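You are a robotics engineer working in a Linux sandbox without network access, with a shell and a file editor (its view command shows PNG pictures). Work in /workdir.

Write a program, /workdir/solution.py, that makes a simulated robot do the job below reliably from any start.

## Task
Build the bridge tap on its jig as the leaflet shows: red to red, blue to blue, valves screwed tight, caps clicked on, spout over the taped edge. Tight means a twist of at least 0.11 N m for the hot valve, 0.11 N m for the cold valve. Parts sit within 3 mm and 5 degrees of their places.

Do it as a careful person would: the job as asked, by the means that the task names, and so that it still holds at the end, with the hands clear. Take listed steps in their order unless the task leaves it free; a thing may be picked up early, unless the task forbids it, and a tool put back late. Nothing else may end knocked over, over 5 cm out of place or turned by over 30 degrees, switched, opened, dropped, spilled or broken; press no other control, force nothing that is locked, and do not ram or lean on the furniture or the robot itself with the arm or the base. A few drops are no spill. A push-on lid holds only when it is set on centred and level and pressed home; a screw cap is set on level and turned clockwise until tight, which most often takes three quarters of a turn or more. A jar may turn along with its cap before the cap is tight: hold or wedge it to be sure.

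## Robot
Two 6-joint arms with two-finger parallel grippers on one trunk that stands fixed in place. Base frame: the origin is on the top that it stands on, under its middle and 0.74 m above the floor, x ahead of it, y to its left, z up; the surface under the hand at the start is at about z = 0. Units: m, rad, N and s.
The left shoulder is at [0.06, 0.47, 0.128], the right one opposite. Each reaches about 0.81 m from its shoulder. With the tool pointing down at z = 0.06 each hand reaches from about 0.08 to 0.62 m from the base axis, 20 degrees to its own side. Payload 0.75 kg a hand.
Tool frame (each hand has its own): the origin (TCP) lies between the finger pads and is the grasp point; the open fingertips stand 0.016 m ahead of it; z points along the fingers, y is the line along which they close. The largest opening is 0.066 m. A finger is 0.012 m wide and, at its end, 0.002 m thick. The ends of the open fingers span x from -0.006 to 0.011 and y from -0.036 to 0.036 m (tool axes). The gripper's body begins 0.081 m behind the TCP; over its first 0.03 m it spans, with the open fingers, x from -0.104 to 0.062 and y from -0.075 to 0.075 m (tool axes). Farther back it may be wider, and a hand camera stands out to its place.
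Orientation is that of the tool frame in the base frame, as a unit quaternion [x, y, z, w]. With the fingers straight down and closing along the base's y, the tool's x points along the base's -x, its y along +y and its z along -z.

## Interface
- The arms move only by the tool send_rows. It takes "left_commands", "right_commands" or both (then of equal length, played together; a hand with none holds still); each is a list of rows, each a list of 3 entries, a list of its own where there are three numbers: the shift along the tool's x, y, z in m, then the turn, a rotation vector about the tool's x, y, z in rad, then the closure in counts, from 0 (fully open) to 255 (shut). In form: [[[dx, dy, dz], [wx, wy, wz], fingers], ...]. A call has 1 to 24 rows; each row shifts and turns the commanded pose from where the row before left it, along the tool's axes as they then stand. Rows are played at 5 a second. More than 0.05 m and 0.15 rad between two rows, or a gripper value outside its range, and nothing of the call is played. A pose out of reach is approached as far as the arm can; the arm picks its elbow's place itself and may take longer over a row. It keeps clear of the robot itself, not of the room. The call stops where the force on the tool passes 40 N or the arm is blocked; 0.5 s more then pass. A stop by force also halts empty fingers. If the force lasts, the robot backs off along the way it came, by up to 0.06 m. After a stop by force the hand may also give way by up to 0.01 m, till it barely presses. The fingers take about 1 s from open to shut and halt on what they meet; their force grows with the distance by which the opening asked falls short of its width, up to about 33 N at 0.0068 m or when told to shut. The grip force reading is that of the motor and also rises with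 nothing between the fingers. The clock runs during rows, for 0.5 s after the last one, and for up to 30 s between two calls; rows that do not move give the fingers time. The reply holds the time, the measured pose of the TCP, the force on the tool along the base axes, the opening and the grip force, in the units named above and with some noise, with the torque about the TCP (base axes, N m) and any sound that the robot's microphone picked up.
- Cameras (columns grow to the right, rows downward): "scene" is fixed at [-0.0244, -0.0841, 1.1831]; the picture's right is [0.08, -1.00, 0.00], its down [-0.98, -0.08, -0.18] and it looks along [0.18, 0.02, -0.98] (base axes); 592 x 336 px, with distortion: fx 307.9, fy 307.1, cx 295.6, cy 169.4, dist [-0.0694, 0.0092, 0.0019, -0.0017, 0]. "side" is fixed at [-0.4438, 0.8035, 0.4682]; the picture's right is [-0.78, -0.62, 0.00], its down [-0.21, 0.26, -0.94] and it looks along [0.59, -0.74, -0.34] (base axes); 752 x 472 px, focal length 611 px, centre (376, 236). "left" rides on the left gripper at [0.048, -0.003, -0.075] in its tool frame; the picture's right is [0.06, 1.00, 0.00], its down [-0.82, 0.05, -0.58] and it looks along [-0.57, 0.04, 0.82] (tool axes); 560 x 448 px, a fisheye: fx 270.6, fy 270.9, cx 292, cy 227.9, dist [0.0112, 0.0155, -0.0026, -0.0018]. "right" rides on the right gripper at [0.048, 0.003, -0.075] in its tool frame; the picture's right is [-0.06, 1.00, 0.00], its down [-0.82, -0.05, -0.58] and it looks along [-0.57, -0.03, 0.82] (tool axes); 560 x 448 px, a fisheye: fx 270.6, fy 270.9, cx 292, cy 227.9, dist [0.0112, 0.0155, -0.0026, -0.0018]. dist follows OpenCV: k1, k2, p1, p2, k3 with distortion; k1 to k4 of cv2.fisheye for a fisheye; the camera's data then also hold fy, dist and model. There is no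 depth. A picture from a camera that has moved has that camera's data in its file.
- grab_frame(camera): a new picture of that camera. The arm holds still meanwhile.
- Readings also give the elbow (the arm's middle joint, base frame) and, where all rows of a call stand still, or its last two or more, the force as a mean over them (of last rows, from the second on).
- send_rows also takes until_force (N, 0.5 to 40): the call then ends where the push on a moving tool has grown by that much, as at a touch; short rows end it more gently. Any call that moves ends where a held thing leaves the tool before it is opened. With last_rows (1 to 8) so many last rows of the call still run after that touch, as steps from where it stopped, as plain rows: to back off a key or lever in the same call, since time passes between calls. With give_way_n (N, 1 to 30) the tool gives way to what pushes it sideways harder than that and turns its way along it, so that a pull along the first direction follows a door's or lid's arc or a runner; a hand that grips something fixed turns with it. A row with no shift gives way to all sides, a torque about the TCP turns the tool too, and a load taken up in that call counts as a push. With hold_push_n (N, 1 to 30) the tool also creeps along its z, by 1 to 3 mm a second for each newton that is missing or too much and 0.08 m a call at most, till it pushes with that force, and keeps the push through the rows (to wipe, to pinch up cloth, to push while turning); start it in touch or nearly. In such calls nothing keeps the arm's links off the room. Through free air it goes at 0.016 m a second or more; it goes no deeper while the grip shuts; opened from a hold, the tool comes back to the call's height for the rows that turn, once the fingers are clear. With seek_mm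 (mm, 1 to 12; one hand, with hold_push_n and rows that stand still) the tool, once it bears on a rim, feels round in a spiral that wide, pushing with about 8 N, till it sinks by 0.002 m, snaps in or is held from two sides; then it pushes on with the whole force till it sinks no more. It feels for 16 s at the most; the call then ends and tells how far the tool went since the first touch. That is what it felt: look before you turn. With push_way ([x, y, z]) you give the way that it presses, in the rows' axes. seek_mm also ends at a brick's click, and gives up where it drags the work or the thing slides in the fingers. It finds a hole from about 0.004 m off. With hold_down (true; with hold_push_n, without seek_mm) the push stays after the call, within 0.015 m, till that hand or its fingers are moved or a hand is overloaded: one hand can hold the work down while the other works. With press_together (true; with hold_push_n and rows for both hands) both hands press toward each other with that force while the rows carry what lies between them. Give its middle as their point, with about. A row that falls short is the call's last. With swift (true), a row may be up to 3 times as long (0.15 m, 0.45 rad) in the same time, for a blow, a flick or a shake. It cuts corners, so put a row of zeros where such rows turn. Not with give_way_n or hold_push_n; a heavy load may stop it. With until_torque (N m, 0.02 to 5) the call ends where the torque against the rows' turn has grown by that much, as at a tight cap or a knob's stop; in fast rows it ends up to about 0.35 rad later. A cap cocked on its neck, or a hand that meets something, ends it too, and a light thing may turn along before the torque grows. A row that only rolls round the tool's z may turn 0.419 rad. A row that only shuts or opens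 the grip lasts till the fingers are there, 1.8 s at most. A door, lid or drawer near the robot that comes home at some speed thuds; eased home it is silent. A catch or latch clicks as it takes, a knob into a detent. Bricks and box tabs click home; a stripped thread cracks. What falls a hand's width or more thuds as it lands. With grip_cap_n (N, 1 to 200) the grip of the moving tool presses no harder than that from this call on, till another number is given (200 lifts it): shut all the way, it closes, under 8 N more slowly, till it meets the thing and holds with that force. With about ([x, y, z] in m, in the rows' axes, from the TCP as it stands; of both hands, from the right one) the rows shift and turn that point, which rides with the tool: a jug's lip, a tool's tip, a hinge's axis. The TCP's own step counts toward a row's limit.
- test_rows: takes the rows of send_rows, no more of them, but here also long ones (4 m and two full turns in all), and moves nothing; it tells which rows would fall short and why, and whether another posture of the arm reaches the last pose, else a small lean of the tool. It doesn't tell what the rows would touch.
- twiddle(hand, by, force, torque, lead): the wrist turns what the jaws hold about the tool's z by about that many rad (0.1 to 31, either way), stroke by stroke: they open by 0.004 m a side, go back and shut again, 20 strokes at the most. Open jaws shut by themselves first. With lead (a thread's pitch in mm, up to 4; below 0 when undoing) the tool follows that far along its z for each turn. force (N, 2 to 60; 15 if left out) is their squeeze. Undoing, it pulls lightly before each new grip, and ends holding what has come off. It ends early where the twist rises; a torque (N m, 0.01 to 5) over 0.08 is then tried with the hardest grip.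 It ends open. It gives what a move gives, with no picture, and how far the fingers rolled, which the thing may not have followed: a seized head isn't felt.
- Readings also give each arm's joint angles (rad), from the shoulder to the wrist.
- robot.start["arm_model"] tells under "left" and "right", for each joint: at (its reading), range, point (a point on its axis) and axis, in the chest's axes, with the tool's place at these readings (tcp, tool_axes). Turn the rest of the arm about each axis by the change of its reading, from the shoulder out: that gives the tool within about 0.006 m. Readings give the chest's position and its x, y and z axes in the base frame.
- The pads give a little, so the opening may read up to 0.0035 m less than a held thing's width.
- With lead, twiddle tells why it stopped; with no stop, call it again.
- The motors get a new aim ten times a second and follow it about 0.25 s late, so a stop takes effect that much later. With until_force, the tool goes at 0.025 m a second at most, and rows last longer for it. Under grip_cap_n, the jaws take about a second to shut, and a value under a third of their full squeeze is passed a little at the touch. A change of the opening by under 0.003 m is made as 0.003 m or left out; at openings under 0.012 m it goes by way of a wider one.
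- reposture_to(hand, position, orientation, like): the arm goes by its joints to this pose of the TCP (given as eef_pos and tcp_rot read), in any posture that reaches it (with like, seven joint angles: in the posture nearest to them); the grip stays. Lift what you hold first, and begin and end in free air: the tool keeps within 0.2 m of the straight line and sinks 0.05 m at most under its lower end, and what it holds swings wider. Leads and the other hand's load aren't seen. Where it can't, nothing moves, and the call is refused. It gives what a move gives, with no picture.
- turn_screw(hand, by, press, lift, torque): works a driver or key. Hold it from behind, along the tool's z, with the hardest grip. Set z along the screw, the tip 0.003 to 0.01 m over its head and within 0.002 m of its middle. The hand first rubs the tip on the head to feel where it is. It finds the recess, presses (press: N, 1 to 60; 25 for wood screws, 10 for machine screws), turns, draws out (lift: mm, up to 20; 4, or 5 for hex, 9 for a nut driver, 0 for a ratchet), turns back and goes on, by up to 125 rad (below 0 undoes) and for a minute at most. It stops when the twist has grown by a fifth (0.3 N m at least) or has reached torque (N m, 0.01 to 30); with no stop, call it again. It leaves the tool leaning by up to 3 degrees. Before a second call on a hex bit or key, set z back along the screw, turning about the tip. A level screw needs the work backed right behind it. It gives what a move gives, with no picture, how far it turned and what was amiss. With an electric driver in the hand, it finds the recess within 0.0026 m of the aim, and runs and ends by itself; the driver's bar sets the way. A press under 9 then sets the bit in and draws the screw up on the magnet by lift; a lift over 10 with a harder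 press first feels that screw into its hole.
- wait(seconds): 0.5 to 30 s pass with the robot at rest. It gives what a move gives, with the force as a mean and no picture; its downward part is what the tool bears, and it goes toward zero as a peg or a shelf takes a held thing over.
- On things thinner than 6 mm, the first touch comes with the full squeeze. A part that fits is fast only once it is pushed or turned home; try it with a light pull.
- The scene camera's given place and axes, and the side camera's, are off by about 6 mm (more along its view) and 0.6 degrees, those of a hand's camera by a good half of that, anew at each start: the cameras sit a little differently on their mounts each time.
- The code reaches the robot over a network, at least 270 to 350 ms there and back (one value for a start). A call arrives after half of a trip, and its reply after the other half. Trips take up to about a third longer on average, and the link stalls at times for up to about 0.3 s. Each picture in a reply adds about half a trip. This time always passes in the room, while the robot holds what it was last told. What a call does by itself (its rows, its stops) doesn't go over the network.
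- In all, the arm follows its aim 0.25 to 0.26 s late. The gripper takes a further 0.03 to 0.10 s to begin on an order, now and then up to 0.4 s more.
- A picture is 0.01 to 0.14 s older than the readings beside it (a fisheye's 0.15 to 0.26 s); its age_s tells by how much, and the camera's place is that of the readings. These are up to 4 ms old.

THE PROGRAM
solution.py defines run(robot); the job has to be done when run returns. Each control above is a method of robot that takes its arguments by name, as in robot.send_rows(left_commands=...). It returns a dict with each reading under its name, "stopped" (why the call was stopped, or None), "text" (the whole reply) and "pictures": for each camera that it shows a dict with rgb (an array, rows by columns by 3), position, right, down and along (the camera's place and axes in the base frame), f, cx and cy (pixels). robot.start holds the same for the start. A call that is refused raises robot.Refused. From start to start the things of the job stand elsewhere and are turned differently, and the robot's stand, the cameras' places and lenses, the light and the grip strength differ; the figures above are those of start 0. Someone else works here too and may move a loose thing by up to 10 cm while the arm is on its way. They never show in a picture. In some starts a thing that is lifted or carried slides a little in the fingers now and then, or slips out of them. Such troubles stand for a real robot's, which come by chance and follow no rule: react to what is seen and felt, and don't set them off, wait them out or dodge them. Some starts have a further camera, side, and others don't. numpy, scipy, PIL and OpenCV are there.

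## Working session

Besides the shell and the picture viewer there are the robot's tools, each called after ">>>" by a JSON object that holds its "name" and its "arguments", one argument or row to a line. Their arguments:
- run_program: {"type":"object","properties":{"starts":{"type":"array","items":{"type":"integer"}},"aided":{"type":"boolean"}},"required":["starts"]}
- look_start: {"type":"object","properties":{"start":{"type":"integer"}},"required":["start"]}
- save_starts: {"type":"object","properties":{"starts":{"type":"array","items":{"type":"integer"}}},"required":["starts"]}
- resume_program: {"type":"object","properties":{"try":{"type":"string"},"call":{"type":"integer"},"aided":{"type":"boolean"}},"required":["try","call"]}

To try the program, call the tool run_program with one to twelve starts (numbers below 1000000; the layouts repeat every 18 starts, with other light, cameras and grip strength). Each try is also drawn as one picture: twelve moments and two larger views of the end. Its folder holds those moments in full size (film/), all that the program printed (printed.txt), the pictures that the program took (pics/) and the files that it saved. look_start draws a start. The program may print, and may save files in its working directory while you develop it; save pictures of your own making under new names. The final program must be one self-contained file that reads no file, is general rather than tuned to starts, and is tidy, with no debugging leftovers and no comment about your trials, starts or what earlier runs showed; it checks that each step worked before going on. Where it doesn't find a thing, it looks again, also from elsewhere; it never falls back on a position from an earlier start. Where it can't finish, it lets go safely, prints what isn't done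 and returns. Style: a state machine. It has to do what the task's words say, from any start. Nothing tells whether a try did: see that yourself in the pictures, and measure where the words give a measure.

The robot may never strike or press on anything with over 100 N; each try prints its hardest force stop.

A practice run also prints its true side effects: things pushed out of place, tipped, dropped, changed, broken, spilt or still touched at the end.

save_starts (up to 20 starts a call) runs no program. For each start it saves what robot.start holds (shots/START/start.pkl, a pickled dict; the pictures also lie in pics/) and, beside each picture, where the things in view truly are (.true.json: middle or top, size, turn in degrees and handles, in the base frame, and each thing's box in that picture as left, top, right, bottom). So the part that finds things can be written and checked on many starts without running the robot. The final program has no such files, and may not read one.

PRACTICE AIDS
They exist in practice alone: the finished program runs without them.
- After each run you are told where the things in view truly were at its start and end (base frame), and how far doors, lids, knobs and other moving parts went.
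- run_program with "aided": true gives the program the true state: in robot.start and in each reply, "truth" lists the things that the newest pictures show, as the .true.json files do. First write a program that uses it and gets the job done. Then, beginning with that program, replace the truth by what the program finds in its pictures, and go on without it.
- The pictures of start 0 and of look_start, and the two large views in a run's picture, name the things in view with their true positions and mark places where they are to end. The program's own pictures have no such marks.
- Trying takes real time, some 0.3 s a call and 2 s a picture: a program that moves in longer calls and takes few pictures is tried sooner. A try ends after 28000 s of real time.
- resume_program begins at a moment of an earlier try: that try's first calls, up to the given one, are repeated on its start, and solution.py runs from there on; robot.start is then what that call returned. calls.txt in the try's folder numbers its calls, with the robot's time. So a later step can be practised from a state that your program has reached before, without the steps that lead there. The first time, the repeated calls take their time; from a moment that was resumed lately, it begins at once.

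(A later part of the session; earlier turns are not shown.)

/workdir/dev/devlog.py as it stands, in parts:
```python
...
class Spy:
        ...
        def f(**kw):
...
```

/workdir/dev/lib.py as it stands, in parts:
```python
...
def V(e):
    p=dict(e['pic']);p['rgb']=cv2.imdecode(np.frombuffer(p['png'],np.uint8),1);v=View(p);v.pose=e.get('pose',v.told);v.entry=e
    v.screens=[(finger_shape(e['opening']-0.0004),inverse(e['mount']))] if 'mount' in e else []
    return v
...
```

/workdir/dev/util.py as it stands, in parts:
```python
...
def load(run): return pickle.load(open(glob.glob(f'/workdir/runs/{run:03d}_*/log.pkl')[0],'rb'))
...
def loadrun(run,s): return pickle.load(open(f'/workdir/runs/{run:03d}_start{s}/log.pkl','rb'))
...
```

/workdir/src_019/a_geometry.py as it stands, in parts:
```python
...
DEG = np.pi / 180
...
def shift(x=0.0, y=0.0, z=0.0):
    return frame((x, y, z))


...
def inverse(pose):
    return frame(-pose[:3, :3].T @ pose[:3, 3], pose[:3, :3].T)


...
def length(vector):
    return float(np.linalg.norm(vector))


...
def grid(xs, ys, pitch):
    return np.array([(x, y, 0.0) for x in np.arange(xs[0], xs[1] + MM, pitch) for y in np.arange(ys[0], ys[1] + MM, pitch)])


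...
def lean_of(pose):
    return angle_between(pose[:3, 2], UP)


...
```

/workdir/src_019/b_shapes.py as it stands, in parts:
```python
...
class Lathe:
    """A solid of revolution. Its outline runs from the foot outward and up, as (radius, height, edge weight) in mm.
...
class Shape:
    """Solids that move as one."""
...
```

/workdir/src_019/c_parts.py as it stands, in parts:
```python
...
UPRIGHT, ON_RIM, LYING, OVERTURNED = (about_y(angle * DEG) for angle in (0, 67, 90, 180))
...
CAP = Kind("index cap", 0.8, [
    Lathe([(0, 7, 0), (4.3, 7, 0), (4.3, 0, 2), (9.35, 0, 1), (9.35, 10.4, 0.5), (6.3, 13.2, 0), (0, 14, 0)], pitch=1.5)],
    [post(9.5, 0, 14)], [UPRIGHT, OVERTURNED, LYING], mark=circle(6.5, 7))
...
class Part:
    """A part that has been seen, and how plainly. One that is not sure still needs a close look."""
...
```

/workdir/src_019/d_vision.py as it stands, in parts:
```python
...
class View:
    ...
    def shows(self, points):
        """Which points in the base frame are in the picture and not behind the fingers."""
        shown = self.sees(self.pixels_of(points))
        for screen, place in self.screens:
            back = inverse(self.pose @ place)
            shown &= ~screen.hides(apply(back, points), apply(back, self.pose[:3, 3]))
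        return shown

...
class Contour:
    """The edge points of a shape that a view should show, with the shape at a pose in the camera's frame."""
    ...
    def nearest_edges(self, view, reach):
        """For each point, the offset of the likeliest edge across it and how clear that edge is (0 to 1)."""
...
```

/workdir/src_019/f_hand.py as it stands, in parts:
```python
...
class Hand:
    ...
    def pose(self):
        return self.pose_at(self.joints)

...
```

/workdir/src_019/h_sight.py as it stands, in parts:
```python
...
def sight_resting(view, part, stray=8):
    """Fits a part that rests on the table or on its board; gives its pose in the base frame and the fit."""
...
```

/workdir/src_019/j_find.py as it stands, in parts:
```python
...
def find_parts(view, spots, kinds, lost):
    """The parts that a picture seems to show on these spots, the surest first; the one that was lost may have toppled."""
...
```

View /workdir/my/a.png

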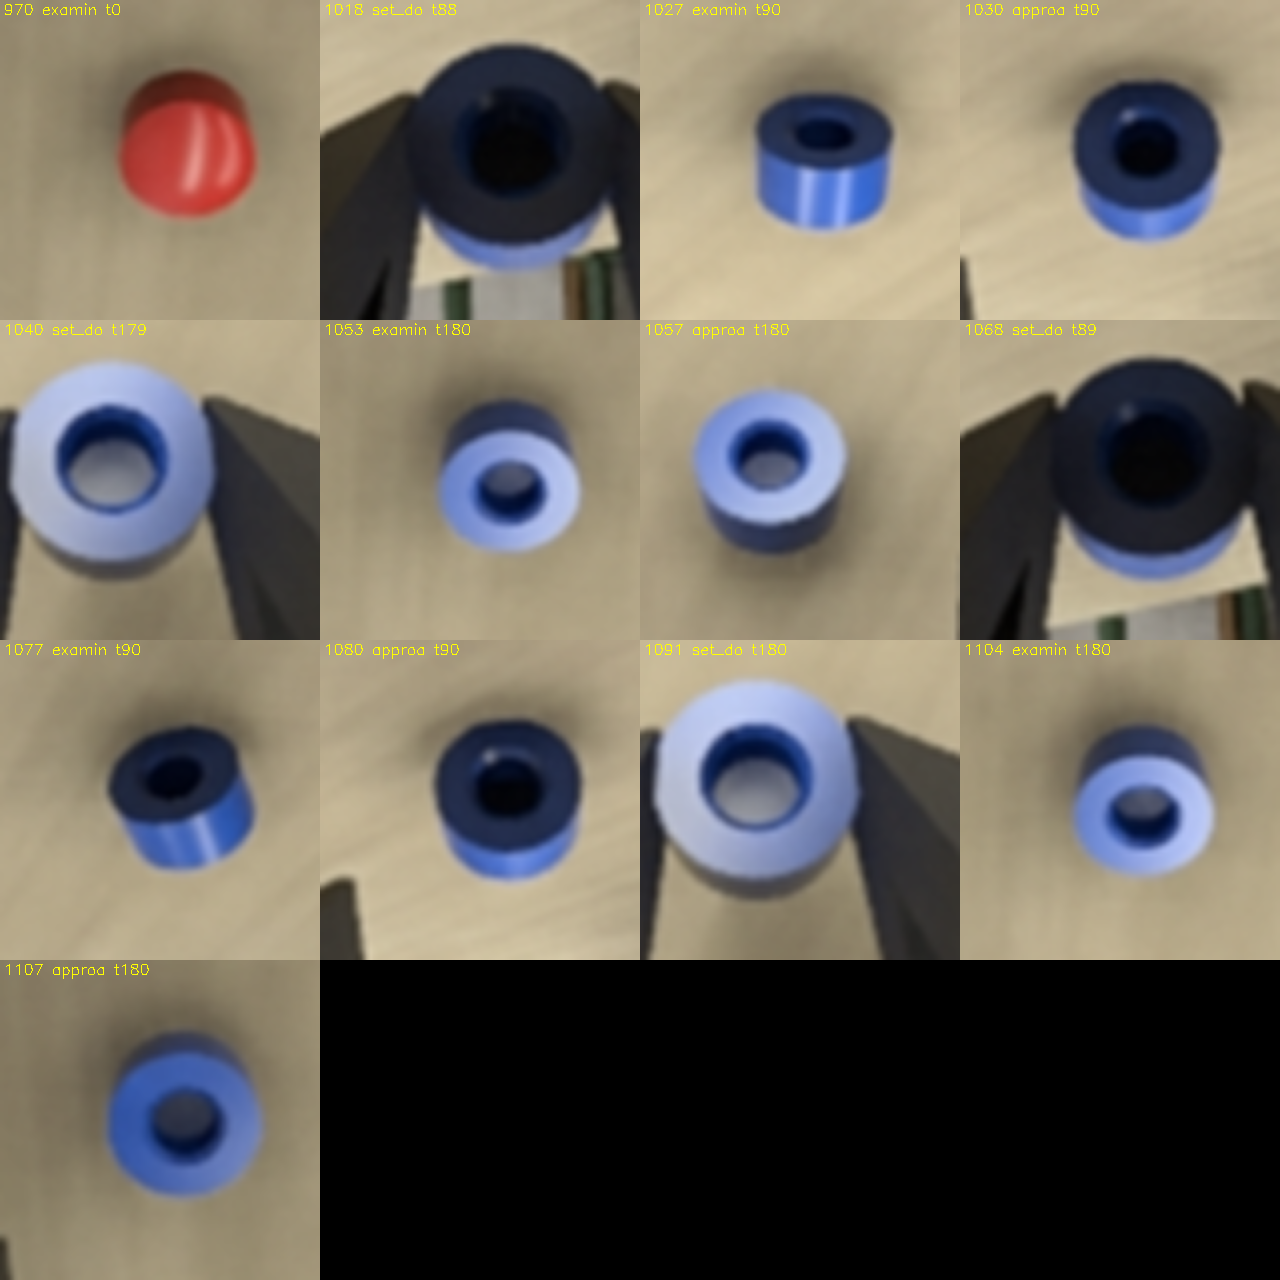

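```bash
cd /workdir && cat src/b_shapes.py | sed -n 1,110p; cat > dev/q2.py <<'E'
from lib import *
import collections
def ring(v,pose):
    c=Contour(v,CAP.shape,inverse(v.pose)@pose,v.screens)
    m=(np.abs(np.hypot(*c.points[:,:2].T)-0.0043)<2e-4)&(c.points[:,2]<1e-3)
    off,lev=c.nearest_edges(v,1.5);a=lev*np.exp(-0.5*(off/0.7)**2)
    return (a[m].mean() if m.sum()>4 else np.nan), m.sum(), (c.weights@(a-0.45)), c.weights.sum()
res=collections.defaultdict(list)
def do(e,t,tag):
    v=V(e);c=np.array(t['centre'])
    F=find_parts(v,grid((-0.02,0.02),(-0.02,0.02),0.02)+[*c[:2],0],[CAP],Part(CAP,np.eye(4)))
    F=[p for p in F if length(p.middle-c)<0.012]
    if not F: print('none',tag,e['n'],t['tilt']);return
    p=F[0];q,f=sight_resting(v,Part(CAP,p.pose@shift(z=CAP.height)@OVERTURNED),4)
    p2,f2=sight_resting(v,p,2)
    print(tag,e['n'],e['tag'][:5],'d %.2f'%length(v.pose[:3,3]-c),'true',t['tilt'],'best lean %.0f'%(lean_of(p.pose)/DEG),'%.2f'%f2.score,np.round(ring(v,p2),2),'flip %.2f'%f.score,np.round(ring(v,q),2))
for e in loadrun(19,63)['log']:
    if e['kind']=='pic' and e['tag'].startswith(('examine','approach')) and 'cap' in e['tag']:
        for t in e['truth']:
            if 'cap' in t['name'] and t['centre'][2]<0.02 and length(e['pose'][:3,3]-t['centre'])<0.2 and V(e).shows(np.array([t['centre']]))[0]: do(e,t,'19')
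for e,t in pickle.load(open('toppled.pkl','rb')):
    if 'cap' in t['name'] and not e['tag'].startswith('set_down') and length(e['pose'][:3,3]-t['centre'])<0.4: do(e,t,'tp')
for s in (63,67,71,66,59,61,57,54,55,56):
    for e in loadrun(15,s)['log']:
        if e['kind']=='pic' and e['tag'].startswith(('examine','approach')) and 'cap' in e['tag']:
            for t in e['truth']:
                if 'cap' in t['name'] and t['centre'][2]<0.02 and length(e['pose'][:3,3]-t['centre'])<0.16 and V(e).shows(np.array([t['centre']]))[0]: do(e,t,s)
E
cd dev && time python3 q2.py
```

```text
# ---------------------------------------------------------------- solids and their visible edges

GAP = 0.15 * MM


class Lathe:
    """A solid of revolution. Its outline runs from the foot outward and up, as (radius, height, edge weight) in mm.

    A weight below 0 marks a smooth bend, which shows only where the line of sight grazes it."""

    def __init__(self, outline, pose=None, pitch=2.0, side=1.0):
        outline = np.array(outline, float)
        self.pose = np.eye(4) if pose is None else pose
        self.side = side
        radius, height = outline[:, 0] * MM, outline[:, 1] * MM
        self.r, self.z, self.dr, self.dz = radius[:-1], height[:-1], np.diff(radius), np.diff(height)
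        self.normal = unit(np.stack([self.dz, -self.dr], 1))
        padded = np.vstack([self.normal[:1], self.normal, self.normal[-1:]])
        corner = unit(padded[:-1] + padded[1:])
        rims = []
        for i in np.nonzero(outline[:, 2])[0]:
            count = max(12, 4 * int(1.5 * outline[i, 0] / pitch + 0.37))
            angle = (np.arange(count) + 0.5) * 2 * np.pi / count
            out = np.stack([np.cos(angle), np.sin(angle), 0 * angle], 1)
            rims.append(np.column_stack([out * radius[i] + UP * height[i], np.cross(UP, out),
                                         out * corner[i, 0] + UP * corner[i, 1], np.full(count, outline[i, 2]),
                                         *[out * face[0] + UP * face[1] for face in padded[i:i + 2]]]))
        self.rims = np.vstack(rims) if rims else np.zeros((0, 16))
        counts = (np.hypot(self.dr, self.dz) / (pitch * MM) + 0.37).astype(int) * (self.dz > 1e-9)
        self.band = np.repeat(np.arange(len(counts)), counts)
        self.along = np.concatenate([(np.arange(n) + 0.5) / max(n, 1) for n in counts])

    def edges(self, eye):
        """Rows of point, tangent, outward direction and weight: the rims, and the flanks as seen from the eye."""
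        i = self.band
        r, z = self.r[i] + self.along * self.dr[i], self.z[i] + self.along * self.dz[i]
        nr, nz = self.normal[i].T
        cosine = (r - nz / nr * (eye[2] - z)) / max(np.hypot(eye[0], eye[1]), 1e-9)
        rims, sight = self.rims[:, :10].copy(), eye - self.rims[:, :3]
        grazed = (self.rims[:, 10:13] * sight).sum(1) * (self.rims[:, 13:] * sight).sum(1) < 0
        rims[grazed, 9] = np.abs(rims[grazed, 9])
        rows = [rims]
        for sign in (1, -1):
            angle = np.arctan2(eye[1], eye[0]) + sign * np.arccos(np.clip(cosine, -1, 1))
            c, s = np.cos(angle), np.sin(angle)
            rows.append(np.column_stack([r * c, r * s, z, -nz * c, -nz * s, nr, nr * c, nr * s, nz,
                                         self.side * (np.abs(cosine) < 0.95)]))
        return np.vstack(rows)

    def hides(self, points, eye):
        d = eye - points
        flat = np.abs(self.dz) < 1e-9
        dd, pd = (d[:, :2] ** 2).sum(1)[:, None], (points[:, :2] * d[:, :2]).sum(1)[:, None]
        pp = (points[:, :2] ** 2).sum(1)[:, None]
        pz, dz = points[:, 2:], np.where(np.abs(d[:, 2:]) < 1e-9, 1e-9, d[:, 2:])
        t = (self.z[flat] - pz) / dz
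        share = (np.sqrt(np.maximum(pp + 2 * pd * t + dd * t * t, 0)) - self.r[flat]) / self.dr[flat]
        hit = ((t > 0) & (t < 1) & (share >= 0) & (share <= 1)).any(1)
        slope = self.dr[~flat] / self.dz[~flat]
        r0, r1 = self.r[~flat] + slope * (pz - self.z[~flat]), slope * dz
        a, b, c = dd - r1 * r1 + 1e-15, pd - r0 * r1, pp - r0 * r0
        square = b * b - a * c
        for sign in (1, -1):
            t = (-b + sign * np.sqrt(np.maximum(square, 0))) / a
            share = (pz + t * dz - self.z[~flat]) / self.dz[~flat]
            hit |= ((square > 0) & (t > 0) & (t < 1) & (share >= 0) & (share <= 1)).any(1)
        return hit


class Block:
    """The convex hull of some corners (mm), with those of its edges that show, as (corner, corner, weight)."""

    def __init__(self, corners, lines, pose=None, pitch=2.0):
        self.pose = np.eye(4) if pose is None else pose
        self.corners = np.array(corners, float) * MM
        planes = ConvexHull(self.corners).equations
        planes = planes[np.unique(planes.round(6), axis=0, return_index=True)[1]]
        self.normals, self.limits = planes[:, :3], -planes[:, 3]
        rows = []
        for i, j, weight in lines:
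            start, end = self.corners[i], self.corners[j]
            depth = self.limits - self.normals @ (start + end) / 2
            way = unit(self.normals[depth < depth.min() + 1e-5].sum(0))
            count = int(length(end - start) / (pitch * MM) + 0.37) if weight else 0
            rows += [[*(start + (end - start) * (k + 0.5) / count), *unit(end - start), *way, weight] for k in range(count)]
        self.rows = np.array(rows).reshape(-1, 10)

    def edges(self, eye):
        return self.rows.copy()

    def hides(self, points, eye):
        rate = (eye - points) @ self.normals.T + 1e-15
        t = (self.limits - points @ self.normals.T) / rate
        return np.where(rate < 0, t, 0).max(1).clip(0) < np.where(rate > 0, t, 1).min(1).clip(None, 1) - 1e-9


def prism(corners, low, high, pose=None, pitch=2.0, weights=(1, 1, 1), top=None):
    """A polygon drawn from one height to another; the weights are those of its foot, side and top edges."""
    n = len(corners)
    lines = [line for i in range(n) for line in ((i, (i + 1) % n, weights[0]), (i, n + i, weights[1]),
                                                 (n + i, n + (i + 1) % n, weights[2]))]
    return Block([(*c, low) for c in corners] + [(*c, high) for c in top or corners], lines, pose, pitch)


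def rectangle(x, y, wide, deep):
    return [(x - wide / 2, y - deep / 2), (x + wide / 2, y - deep / 2), (x + wide / 2, y + deep / 2),
            (x - wide / 2, y + deep / 2)]

19 951 appro d 0.14 true 90 best lean 90 0.90 [  nan  0.   22.54 50.  ] flip 0.62 [ 0.12 16.   15.66 91.  ]
19 970 exami d 0.16 true 0 best lean 0 0.94 [ nan  0.  24.2 50. ] flip 0.62 [ 0.09 16.   15.55 91.  ]
19 976 appro d 0.13 true 0 best lean 0 0.90 [  nan  0.   22.84 50.  ] flip 0.61 [ 0.09 16.   14.25 91.5 ]
19 1009 appro d 0.13 true 180 best lean 179 0.70 [ 0.37 16.   23.46 91.5 ] flip 0.73 [  nan  0.   13.96 50.  ]
19 1027 exami d 0.16 true 90 best lean 90 0.94 [  nan  0.   26.17 53.5 ] flip 0.76 [ 0.44 16.   28.32 91.5 ]
19 1030 appro d 0.14 true 90 best lean 90 0.86 [  nan  0.   20.28 50.  ] flip 0.77 [ 0.58 16.   28.7  91.  ]
19 1053 exami d 0.16 true 180 best lean 179 0.76 [ 0.48 16.   27.32 91.  ] flip 0.76 [  nan  0.   15.65 50.  ]
19 1057 appro d 0.14 true 180 best lean 0 0.71 [ nan  0.  12.9 50. ] flip 0.70 [ 0.4  16.   22.13 91.  ]
19 1077 exami d 0.16 true 90 best lean 90 0.94 [  nan  0.   24.79 51.  ] flip 0.77 [ 0.48 16.   29.8  91.5 ]
19 1080 appro d 0.14 true 90 best lean 90 0.89 [  nan  0.   22.09 50.  ] flip 0.80 [ 0.64 16.   31.69 91.  ]
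19 1104 exami d 0.16 true 180 best lean 0 0.69 [  nan  0.   13.04 50.  ] flip 0.68 [ 0.37 16.   20.68 91.  ]
19 1107 appro d 0.14 true 180 best lean 179 0.77 [ 0.55 16.   28.99 90.5 ] flip 0.73 [  nan  0.   13.73 49.  ]
tp 182 photo d 0.30 true 90 best lean 92 0.84 [ 0.98  7.   25.9  71.5 ] flip 0.71 [ 0.98 14.   24.98 97.  ]
tp 184 photo d 0.30 true 90 best lean 91 0.87 [  nan  0.   22.07 54.  ] flip 0.58 [ 0.01 16.   11.88 97.5 ]
tp 186 photo d 0.19 true 90 best lean 91 0.90 [  nan  0.   23.02 52.  ] flip 0.57 [ 0.06 16.   12.02 98.  ]
tp 188 photo d 0.17 true 90 best lean 92 0.79 [  nan  0.   18.53 55.  ] flip 0.68 [  0.94  16.    23.16 101.  ]
tp 190 photo d 0.17 true 90 best lean 90 0.93 [  nan  0.   24.71 52.  ] flip 0.63 [ 0.08 16.   17.44 97.5 ]
tp 192 exami d 0.16 true 90 best lean 90 0.93 [  nan  0.   24.82 52.  ] flip 0.60 [ 0.02 16.   14.57 97.5 ]
tp 250 photo d 0.30 true 90 best lean 92 0.90 [  0.99  16.    44.41 100.  ] flip 0.66 [  nan  0.    6.51 52.  ]
tp 252 photo d 0.30 true 90 best lean 91 0.82 [  nan  0.   19.21 53.  ] flip 0.60 [ 0.12 16.   14.35 98.  ]
tp 254 photo d 0.20 true 90 best lean 90 0.93 [  nan  0.   25.17 53.  ] flip 0.76 [ 0.44 16.   30.25 97.5 ]
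tp 256 photo d 0.17 true 90 best lean 87 0.89 [ 0.95 14.   42.03 95.5 ] flip 0.58 [  nan  0.    5.43 50.5 ]
tp 258 photo d 0.17 true 90 best lean 90 0.82 [  nan  0.   18.99 51.5 ] flip 0.72 [ 0.49 16.   26.05 97.5 ]
tp 260 exami d 0.16 true 90 best lean 90 0.82 [  nan  0.   19.32 51.5 ] flip 0.76 [ 0.61 16.   30.07 97.5 ]
tp 298 appro d 0.14 true 90 best lean 90 0.91 [  nan  0.   22.36 49.  ] flip 0.76 [ 0.5  16.   27.48 91.5 ]
tp 322 photo d 0.30 true 180 best lean 0 0.97 [ nan  0.  14.7 28. ] flip 0.92 [ 0.83 16.   34.64 74.  ]
tp 324 photo d 0.30 true 180 best lean 0 0.98 [  nan  0.   26.81 51.  ] flip 0.96 [ 0.93 16.   46.5  92.  ]
tp 326 photo d 0.20 true 180 best lean 179 0.91 [ 0.9  16.   42.23 92.  ] flip 0.85 [  nan  0.   22.27 55.  ]
tp 328 photo d 0.17 true 180 best lean 0 0.81 [  nan  0.   18.04 50.  ] flip 0.77 [ 0.49 16.   29.03 91.  ]
tp 330 photo d 0.17 true 180 best lean 179 0.88 [ 0.86 16.   39.3  91.  ] flip 0.83 [  nan  0.   18.97 50.  ]
tp 332 exami d 0.16 true 180 best lean 179 0.84 [ 0.74 16.   34.75 91.  ] flip 0.81 [  nan  0.   17.93 50.  ]
63 392 appro d 0.15 true 0 best lean 0 0.94 [  nan  0.   26.76 55.  ] flip 0.65 [ 0.2  16.   17.91 91.5 ]
63 420 appro d 0.15 true 0 best lean 0 0.92 [nan  0. 24. 51.] flip 0.60 [ 0.05 16.   13.29 91.5 ]
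67 422 appro d 0.14 true 0 best lean 0 0.89 [  nan  0.   24.02 54.5 ] flip 0.63 [ 0.17 16.   16.32 91.5 ]
67 422 appro d 0.16 true 0 best lean 0 0.92 [  nan  0.   25.31 53.5 ] flip 0.64 [ 0.13 16.   18.49 97.5 ]
67 470 appro d 0.13 true 0 best lean 0 0.74 [  nan  0.   13.63 47.  ] flip 0.54 [ 0.12 16.   10.29 82.5 ]
71 452 appro d 0.15 true 0 best lean 0 0.93 [ nan  0.  26.7 55. ] flip 0.64 [ 0.1  16.   15.77 91.5 ]
71 474 appro d 0.15 true 0 best lean 0 0.91 [  nan  0.   22.87 50.  ] flip 0.62 [ 0.12 16.   15.69 91.  ]
66 385 appro d 0.15 true 0 best lean 0 0.89 [  nan  0.   24.79 56.  ] flip 0.58 [ 0.09 16.   10.98 91.5 ]
66 413 appro d 0.15 true 0 best lean 0 0.86 [  nan  0.   20.18 49.  ] flip 0.64 [ 0.12 16.   16.61 90.5 ]
59 490 appro d 0.15 true 0 best lean 0 0.92 [  nan  0.   25.61 54.5 ] flip 0.59 [ 0.05 16.   13.14 91.5 ]
59 530 appro d 0.15 true 0 best lean 0 0.92 [  nan  0.   24.98 53.  ] flip 0.65 [ 0.2 16.  17.7 91. ]
61 426 appro d 0.14 true 0 best lean 0 0.90 [  nan  0.   22.16 50.  ] flip 0.63 [ 0.16 16.   15.71 91.  ]
61 449 appro d 0.14 true 0 best lean 0 0.84 [  nan  0.   18.43 49.  ] flip 0.59 [ 0.03 16.   12.34 90.5 ]
57 503 appro d 0.13 true 0 best lean 0 0.84 [  nan  0.   19.07 49.  ] flip 0.58 [ 0.03 16.   11.86 90.5 ]
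57 528 appro d 0.14 true 0 best lean 0 0.93 [  nan  0.   24.21 50.  ] flip 0.62 [ 0.04 16.   15.31 91.  ]
54 516 appro d 0.14 true 0 best lean 0 0.89 [  nan  0.   22.09 50.  ] flip 0.64 [ 0.16 16.   17.2  91.  ]
54 536 appro d 0.14 true 0 best lean 0 0.89 [  nan  0.   21.75 49.  ] flip 0.61 [ 0.05 16.   14.33 91.  ]
54 560 appro d 0.14 true 0 best lean 0 0.92 [  nan  0.   23.41 50.  ] flip 0.64 [ 0.13 16.   17.14 91.5 ]
55 420 appro d 0.13 true 0 best lean 0 0.89 [  nan  0.   22.04 50.  ] flip 0.62 [ 0.09 16.   14.69 91.  ]
55 463 appro d 0.14 true 0 best lean 0 0.88 [  nan  0.   21.92 50.  ] flip 0.61 [ 0.13 16.   14.88 91.  ]
56 496 appro d 0.13 true 0 best lean 0 0.88 [  nan  0.   21.51 50.  ] flip 0.60 [ 0.1  16.   13.38 91.5 ]
56 530 appro d 0.13 true 0 best lean 0 0.89 [  nan  0.   21.63 49.  ] flip 0.63 [ 0.13 16.   16.43 91.  ]
real	0m16.957s
user	0m16.409s
sys	0m0.608s
```

```bash
cd /workdir && cat > dev/q3.py <<'E'
from lib import *
obs=[]
def do(e,t):
    v=V(e);c=np.array(t['centre'])
    F=find_parts(v,grid((-0.02,0.02),(-0.02,0.02),0.02)+[*c[:2],0],[CAP],Part(CAP,np.eye(4)))
    F=[p for p in F if length(p.middle-c)<0.012]
    if F: obs.append((e['n'],v,F[0].pose,t['tilt']))
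for e in loadrun(19,63)['log']:
    if e['kind']=='pic' and e['tag'].startswith(('examine','approach')) and 'cap' in e['tag']:
        for t in e['truth']:
            if 'cap' in t['name'] and t['centre'][2]<0.02 and length(e['pose'][:3,3]-t['centre'])<0.2 and V(e).shows(np.array([t['centre']]))[0]: do(e,t)
for e,t in pickle.load(open('toppled.pkl','rb')):
    if 'cap' in t['name'] and not e['tag'].startswith('set_down') and length(e['pose'][:3,3]-t['centre'])<0.4: do(e,t)
for s in (63,67,71,66,59):
    for e in loadrun(15,s)['log']:
        if e['kind']=='pic' and e['tag'].startswith(('examine','approach')) and 'cap' in e['tag']:
            for t in e['truth']:
                if 'cap' in t['name'] and t['centre'][2]<0.02 and length(e['pose'][:3,3]-t['centre'])<0.16 and V(e).shows(np.array([t['centre']]))[0]: do(e,t)
rest=[(9.35, 0, 1), (9.35, 10.4, 0.5), (6.3, 13.2, 0), (0, 14, 0)]
models={'4.3':[(0,7,0),(4.3,7,0),(4.3,0,2)],'4.0':[(0,7,0),(4.0,7,0),(4.0,0,2)],'4.6':[(0,7,0),(4.6,7,0),(4.6,0,2)],'4.9':[(0,7,0),(4.9,7,0),(4.9,0,2)],
 'two':[(0,7,0),(4.0,7,0),(4.0,1,1),(4.9,0,1)],'two2':[(0,7,0),(4.0,7,0),(4.0,1,1),(5.0,0,2)]}
for name,m in models.items():
    CAP.shape=Shape([Lathe(m+rest,pitch=1.5)]);out=[]
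    for n,v,pose,tilt in obs:
        ev=[]
        for q in (pose,pose@shift(z=CAP.height)@OVERTURNED):
            p,f=sight_resting(v,Part(CAP,q),4);c=Contour(v,CAP.shape,f.pose,v.screens);ev.append(((f.score-0.45)*c.weights.sum(),c.weights.sum()))
        ev.sort(key=lambda a:a[1]);out.append(ev[1][0]-ev[0][0])
    print(name,np.round(out).astype(int).tolist())
E
cd dev && time python3 q3.py
```

```text
4.3 [-7, -9, -8, 9, 2, 9, 12, 10, 5, 10, 8, 14, -12, -10, -11, 4, -8, -10, 34, -4, 5, 36, 8, 11, 5, 20, 20, 22, 11, 21, 17, -9, -11, -7, -7, -6, -9, -7, -13, -3, -12, -7]
4.0 [-7, -10, -9, 12, 3, 10, 5, 6, 6, 10, 2, 12, -3, -10, -10, 4, -7, -11, 34, -5, 7, 36, 5, 7, 8, 13, 17, 17, 6, 20, 19, -12, -8, -9, -7, -7, -9, -6, -10, -2, -13, -7]
4.6 [-7, -7, -8, 18, 5, 5, 21, 20, 4, 6, 18, 20, -11, -10, -11, 4, -7, -10, 26, -5, 5, 36, 8, 13, 3, 24, 18, 20, 17, 11, 10, -8, -10, -7, -7, -5, -9, -9, -14, -6, -10, -8]
4.9 [-8, -7, -10, 30, 4, 6, 28, 33, 3, 9, 28, 20, -1, -13, -15, 6, -8, -12, 26, -6, 6, 36, 7, 14, 10, 27, 17, 16, 21, 3, 2, -11, -14, -10, -9, -3, -14, -11, -17, -9, -10, -12]
two [-8, -8, -10, 24, 10, 11, 17, 19, 11, 12, 17, 16, -13, -8, -10, -3, -7, -10, 27, -3, 10, 31, 9, 11, 12, 20, 18, 14, 13, 12, 12, -11, -12, -9, -8, -5, -10, -10, -15, -6, -9, -10]
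two2 [-15, -13, -17, 33, 10, 11, 23, 28, 9, 14, 25, 19, -10, -16, -18, 6, -15, -18, 30, -7, 12, 35, 10, 14, 16, 28, 21, 16, 18, 6, 6, -17, -19, -15, -14, -9, -18, -16, -22, -13, -15, -18]
real	0m22.171s
user	0m21.389s
sys	0m0.726s
```

```bash
cd /workdir && sed -n 500,568p runs/019_start63/trace.txt | cut -c1-170; grep -h "CHECK.*cross handle" runs/015_*/trace.txt runs/017*/trace.txt runs/019*/trace.txt| cut -c1-140
```

```text
  settle 2x [ 0.3 -0.7 -1.5] [ 0.7 -1.2 -1.5] [-0.5  0.1 -0.2]
  settle 0x [-0.5  0.   0.4] [-0.5  0.   0.4] [-0.4 -0.1  0.3]
  width 57.0 F [ 1.  -1.4 -2.4]
[890 t=1977] set_down:cross handle (blue)
  #893 fit cross handle 0.61 n=175 sur=0.5 d=[-0.4  0.3 -0.3] r=[0.6 0.7 0.6]
  #893 fit cross handle 0.61 n=175 sur=2.4 d=[-0.4  0.2  5.7] r=[0.7 0.7 0.5]
  #893 fit cross handle 0.23 n=190 sur=3.5 d=[ 1.1 -2.1  8.4] r=[-7.2 -5.6 -0.9]
  settle 2x [ 0.1 -0.2  9.1] [-0.3 -0.6  0.2] [-0.6 -0.4 -2.8]
[900 t=1999] examine:cross handle (blue)
  #902 view at [ 238.9 -190.9  152.4] 9 spots 6 kinds 0.7 s
  #902 fit cross handle 0.26 n=142 sur=3.2 d=[ 19.2 -29.5  -0.9] r=[-0.5 -1.5 -8.5]
  #902 SEEN cross handle None [187.  -92.8   8. ] lean 0 merit 1.16 kept sure true 4 mm cross handle tilt 0
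[902 t=2002] plan:cross handle (blue)
  right tilt 0 price 0.2 final True w 21+15
[902 t=2002] approach:cross handle (blue)
  #905 fit cross handle 0.50 n=188 sur=0.4 d=[0.6 0.4 0.2] r=[ 0.  -0.  -0.4]
  #905 fit cross handle 0.34 n=194 sur=0.5 d=[-0.1 -0.3  0.6] r=[ 0.6 -1.2 -0.2]
[905 t=2009] grasp:cross handle (blue)
  settle 1x [ 0.9  1.9 -0.9] [ 0.1 -0.4 -1.8] [-0.5 -0.  -0.1]
  settle 1x [-0.6 -1.6  1.7] [0.  0.4 0.4] [ 0.5 -0.1 -0.2]
  #911 {} ['stopped in row 5 (right hand): the held thing left the tool'] F=[0.2, -1.8, -2.7] w=0.0 z=0.0644
  TROUBLE the part is not between the fingers
[913 t=2023] search:cross handle (blue)
  #916 view at [ 179.9 -137.1  307.6] 231 spots 1 kinds 1.2 s
  #916 SEEN cross handle None [194.4 -93.9   8. ] lean 0 merit 0.94 kept  true 3 mm cross handle tilt 0
  #916 SEEN cross handle None [ 99.3 138.    7.9] lean 0 merit 0.54 ignored  FALSE
[916 t=2028] examine:cross handle (blue)
  #918 view at [ 179.2 -178.6  174.9] 9 spots 6 kinds 1.3 s
  #918 fit cross handle 0.47 n=194 sur=0.3 d=[-1.  -0.1 -0.2] r=[0.  0.  0.9]
  #918 SEEN cross handle None [193.4 -94.    7.9] lean 0 merit 0.87 ignored  true 4 mm cross handle tilt 0
  #918 SEEN cross handle None [193.4 -93.7   7.3] lean 0 merit 0.88 kept sure true 4 mm cross handle tilt 0
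[918 t=2033] plan:cross handle (blue)
  right tilt 0 price 0.2 final True w 21+15
[918 t=2033] approach:cross handle (blue)
  #921 fit cross handle 0.49 n=188 sur=0.5 d=[ 0.1 -0.3  0.3] r=[ 0.  -0.  -0.5]
  #921 fit cross handle 0.37 n=195 sur=0.5 d=[-0.1 -0.3  0.7] r=[ 1.3 -0.8  0.2]
[921 t=2039] grasp:cross handle (blue)
  settle 2x [ 0.7  1.5 -1.9] [-0.4 -2.  -3.5] [-0.9  0.2  0.4]
  settle 1x [-0.6 -0.8 -0.3] [-0.4 -0.5 -0.7] [0.  0.1 0.1]
  width 23.2 F [ 0.6  2.3 -1.3]
[929 t=2056] align:cross handle (blue)
  #930 fit cross handle 0.70 n=148 sur=0.7 d=[-0.4  0.1  0.2] r=[0.9 0.  0.4]
  #930 fit cross handle 0.70 n=148 sur=2.5 d=[-0.3  0.2  5.9] r=[1.1 0.1 0.4]
  #930 fit cross handle 0.54 n=146 sur=4.0 d=[1.  1.3 9.9] r=[ 2.3 -1.7  0.1]
  #930 fit assembly 0.67 n=531 sur=1.6 d=[-0.2  0.3  0. ] r=[0.2 0.  0.1]
  settle 4x [0.3 2.2 3.5] [0.1 0.6 2. ] [ 0.  -0.3  0. ]
[935 t=2065] enter:cross handle (blue)
  settle 1x [ 0.1  0.6 13. ] [-0.4  0.   5.6] [ 0.4 -0.5  0. ]
  settle 1x [-0.4  0.   4.6] [-0.5 -0.   4.6] [ 0.3 -0.6  0.3]
  #938 {'hold_push_n': 8, 'seek_mm': 3} ['the right tool went since the first touch: [0.0005, -0.0005, -0.0001]'] F=[1.0, 6.2, 16.8] w=0.0228 z=0.1839
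  #939 fit cross handle 0.58 n=144 sur=0.3 d=[-0.2 -0.   0.1] r=[ 0.1  0.6 -0.1]
  #939 fit cross handle 0.58 n=144 sur=2.3 d=[-0.   0.2  5.8] r=[ 0.1  0.5 -0.1]
  #939 fit cross handle 0.47 n=139 sur=3.7 d=[0.2 0.5 9.1] r=[-1.7  2.5 -0.1]
  entered insert depth 22.7 lean 0.7
[939 t=2087] insert:cross handle (blue)
  #940 {'hold_push_n': 5} [] F=[0.0, 4.9, 9.2] w=0.0228 z=0.1839
  #941 fit cross handle 0.58 n=142 sur=0.4 d=[-0.1  0.1  0.1] r=[0.5 0.1 0.4]
  #941 fit cross handle 0.57 n=142 sur=2.3 d=[0.  0.3 5.7] r=[0.6 0.2 0.4]
  #941 fit cross handle 0.43 n=136 sur=3.6 d=[0.1 0.2 8.7] r=[-2.8  2.8  0. ]
  settle 1x [-0.2  0.   0. ] [-0.3  0.   0. ] [0.9 0.1 0.4]
  foot-seat [-0.3  0.   0.4] lean 1.2
[946 t=2098] check:cross handle (blue)
  #947 fit assembly 0.70 n=444 sur=0.8 d=[-0. -0. -0.] r=[0.1 0.  0. ]
  #947 fit cross handle 0.64 n=170 sur=1.0 d=[-0.1 -0.2 -0.3] r=[ 0.4 -0.3  9.8]
  #947 fit cross handle 0.64 n=170 sur=2.0 d=[-0.2 -0.3 -6.8] r=[ 0.5 -0.4  9.7]
  #947 fit cross handle 0.25 n=174 sur=1.1 d=[ 0.1 -0.2 -3.7] r=[0.3 0.8 1.5]
  #947 fit cross handle 0.17 n=170 sur=0.9 d=[-0.2  0.3  2.3] r=[-0.4 -0.6 -0.2]
  CHECK seen [-0.1 -0.2 -0.3  0.4 -0.3  9.8] choose TRUTH cross handle [340. -91. 172.] [0.164, 0.18] yaw 10.0 tilt 0
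[947 t=2098] plan:index cap (red)
  CHECK seen [ 0.2 -0.   0.3 -0.6 -0.4 -0.1] choose TRUTH cross handle [290. 140. 172.] [0.164, 0.18] yaw 180.0 tilt 0
  CHECK seen [ 0.   0.3 -0.2  0.3  0.1  0.5] choose TRUTH cross handle [290. -40. 172.] [0.164, 0.18] yaw 0.0 tilt 0
  CHECK seen [ 0.3 -0.3  0.1 -0.6  0.1  0.2] choose TRUTH cross handle [241.  40. 172.] [0.164, 0.18] yaw 1.0 tilt 0
  CHECK seen [-0.4  0.3  0.2  0.5  0.  -0.2] choose TRUTH cross handle [ 240. -140.  172.] [0.164, 0.18] yaw -90.0 tilt 0
  CHECK seen [ 0.1  0.  -0.8  0.3  0.3 -0.2] choose TRUTH cross handle [340.  90. 172.] [0.164, 0.18] yaw 0.0 tilt 180
  CHECK seen [-0.2  0.3  0.5 -0.7 -0.3 -0.3] choose TRUTH cross handle [340. -90. 172.] [0.164, 0.18] yaw -90.0 tilt 0
  CHECK seen [ 0.1  0.1 -0.4  1.2 -0.3  1. ] choose TRUTH cross handle [290. 190. 172.] [0.164, 0.18] yaw 90.0 tilt 0
  CHECK seen [ 0.1 -0.3 -0.3 -0.5 -0.6 -0.1] choose TRUTH cross handle [290.   9. 172.] [0.164, 0.18] yaw 0.0 tilt 0
  CHECK seen [ 0.4 -0.1  0.7  0.2  0.6  0.6] choose TRUTH cross handle [340.  90. 172.] [0.164, 0.18] yaw -179.0 tilt 0
  CHECK seen [-0.1 -0.1  0.4 -0.1 -0.6 -0. ] choose TRUTH cross handle [340. -90. 172.] [0.164, 0.18] yaw 90.0 tilt 0
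  CHECK seen [-0.1  0.2  0.5  0.6  0.1 -0.1] choose TRUTH cross handle [290.  40. 172.] [0.164, 0.18] yaw 90.0 tilt 0
  CHECK seen [-0.2  0.  -0.1  0.1  0.1  0.2] choose TRUTH cross handle [ 289. -140.  172.] [0.164, 0.18] yaw 0.0 tilt 0
  CHECK seen [ 0.1  0.   0.4  0.1  0.7 -0.2] choose TRUTH cross handle [340.  90. 172.] [0.164, 0.18] yaw -180.0 tilt 0
  CHECK seen [-0.1 -0.2 -0.3  0.  -0.8 -0.3] choose TRUTH cross handle [340. -90. 172.] [0.164, 0.18] yaw 90.0 tilt 0
  CHECK seen [-0.1 -0.1  0.3 -0.5 -0.4  0.3] choose TRUTH cross handle [340.  90. 172.] [0.164, 0.18] yaw 90.0 tilt 0
  CHECK seen [-0.  -0.3  0.2 -0.  -1.1  0.6] choose TRUTH cross handle [340. -90. 172.] [0.164, 0.18] yaw 179.0 tilt 0
  CHECK seen [ 0.2 -0.   0.1 -0.4 -0.3  0.4] choose TRUTH cross handle [340.  90. 172.] [0.164, 0.18] yaw 90.0 tilt 0
  CHECK seen [-0.   0.1  0.3 -0.5 -0.7 -0.4] choose TRUTH cross handle [340. -89. 172.] [0.164, 0.18] yaw 0.0 tilt 0
  CHECK seen [ 0.3  0.  -0.3 -0.6  0.3 -0.6] choose TRUTH cross handle [340.  90. 172.] [0.164, 0.18] yaw 90.0 tilt 0
  CHECK seen [-0.2 -0.4  1.2  0.1 -0.6 -0.1] choose TRUTH cross handle [340. -90. 172.] [0.164, 0.18] yaw 0.0 tilt 0
  CHECK seen [0.3 0.1 0.2 0.3 0.5 0.4] choose TRUTH cross handle [341.  90. 172.] [0.164, 0.18] yaw -180.0 tilt 0
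  CHECK seen [-0.1 -0.2 -0.3  0.4 -0.3  9.8] choose TRUTH cross handle [340. -91. 172.] [0.164, 0.18] yaw 10.0 tilt 0
```

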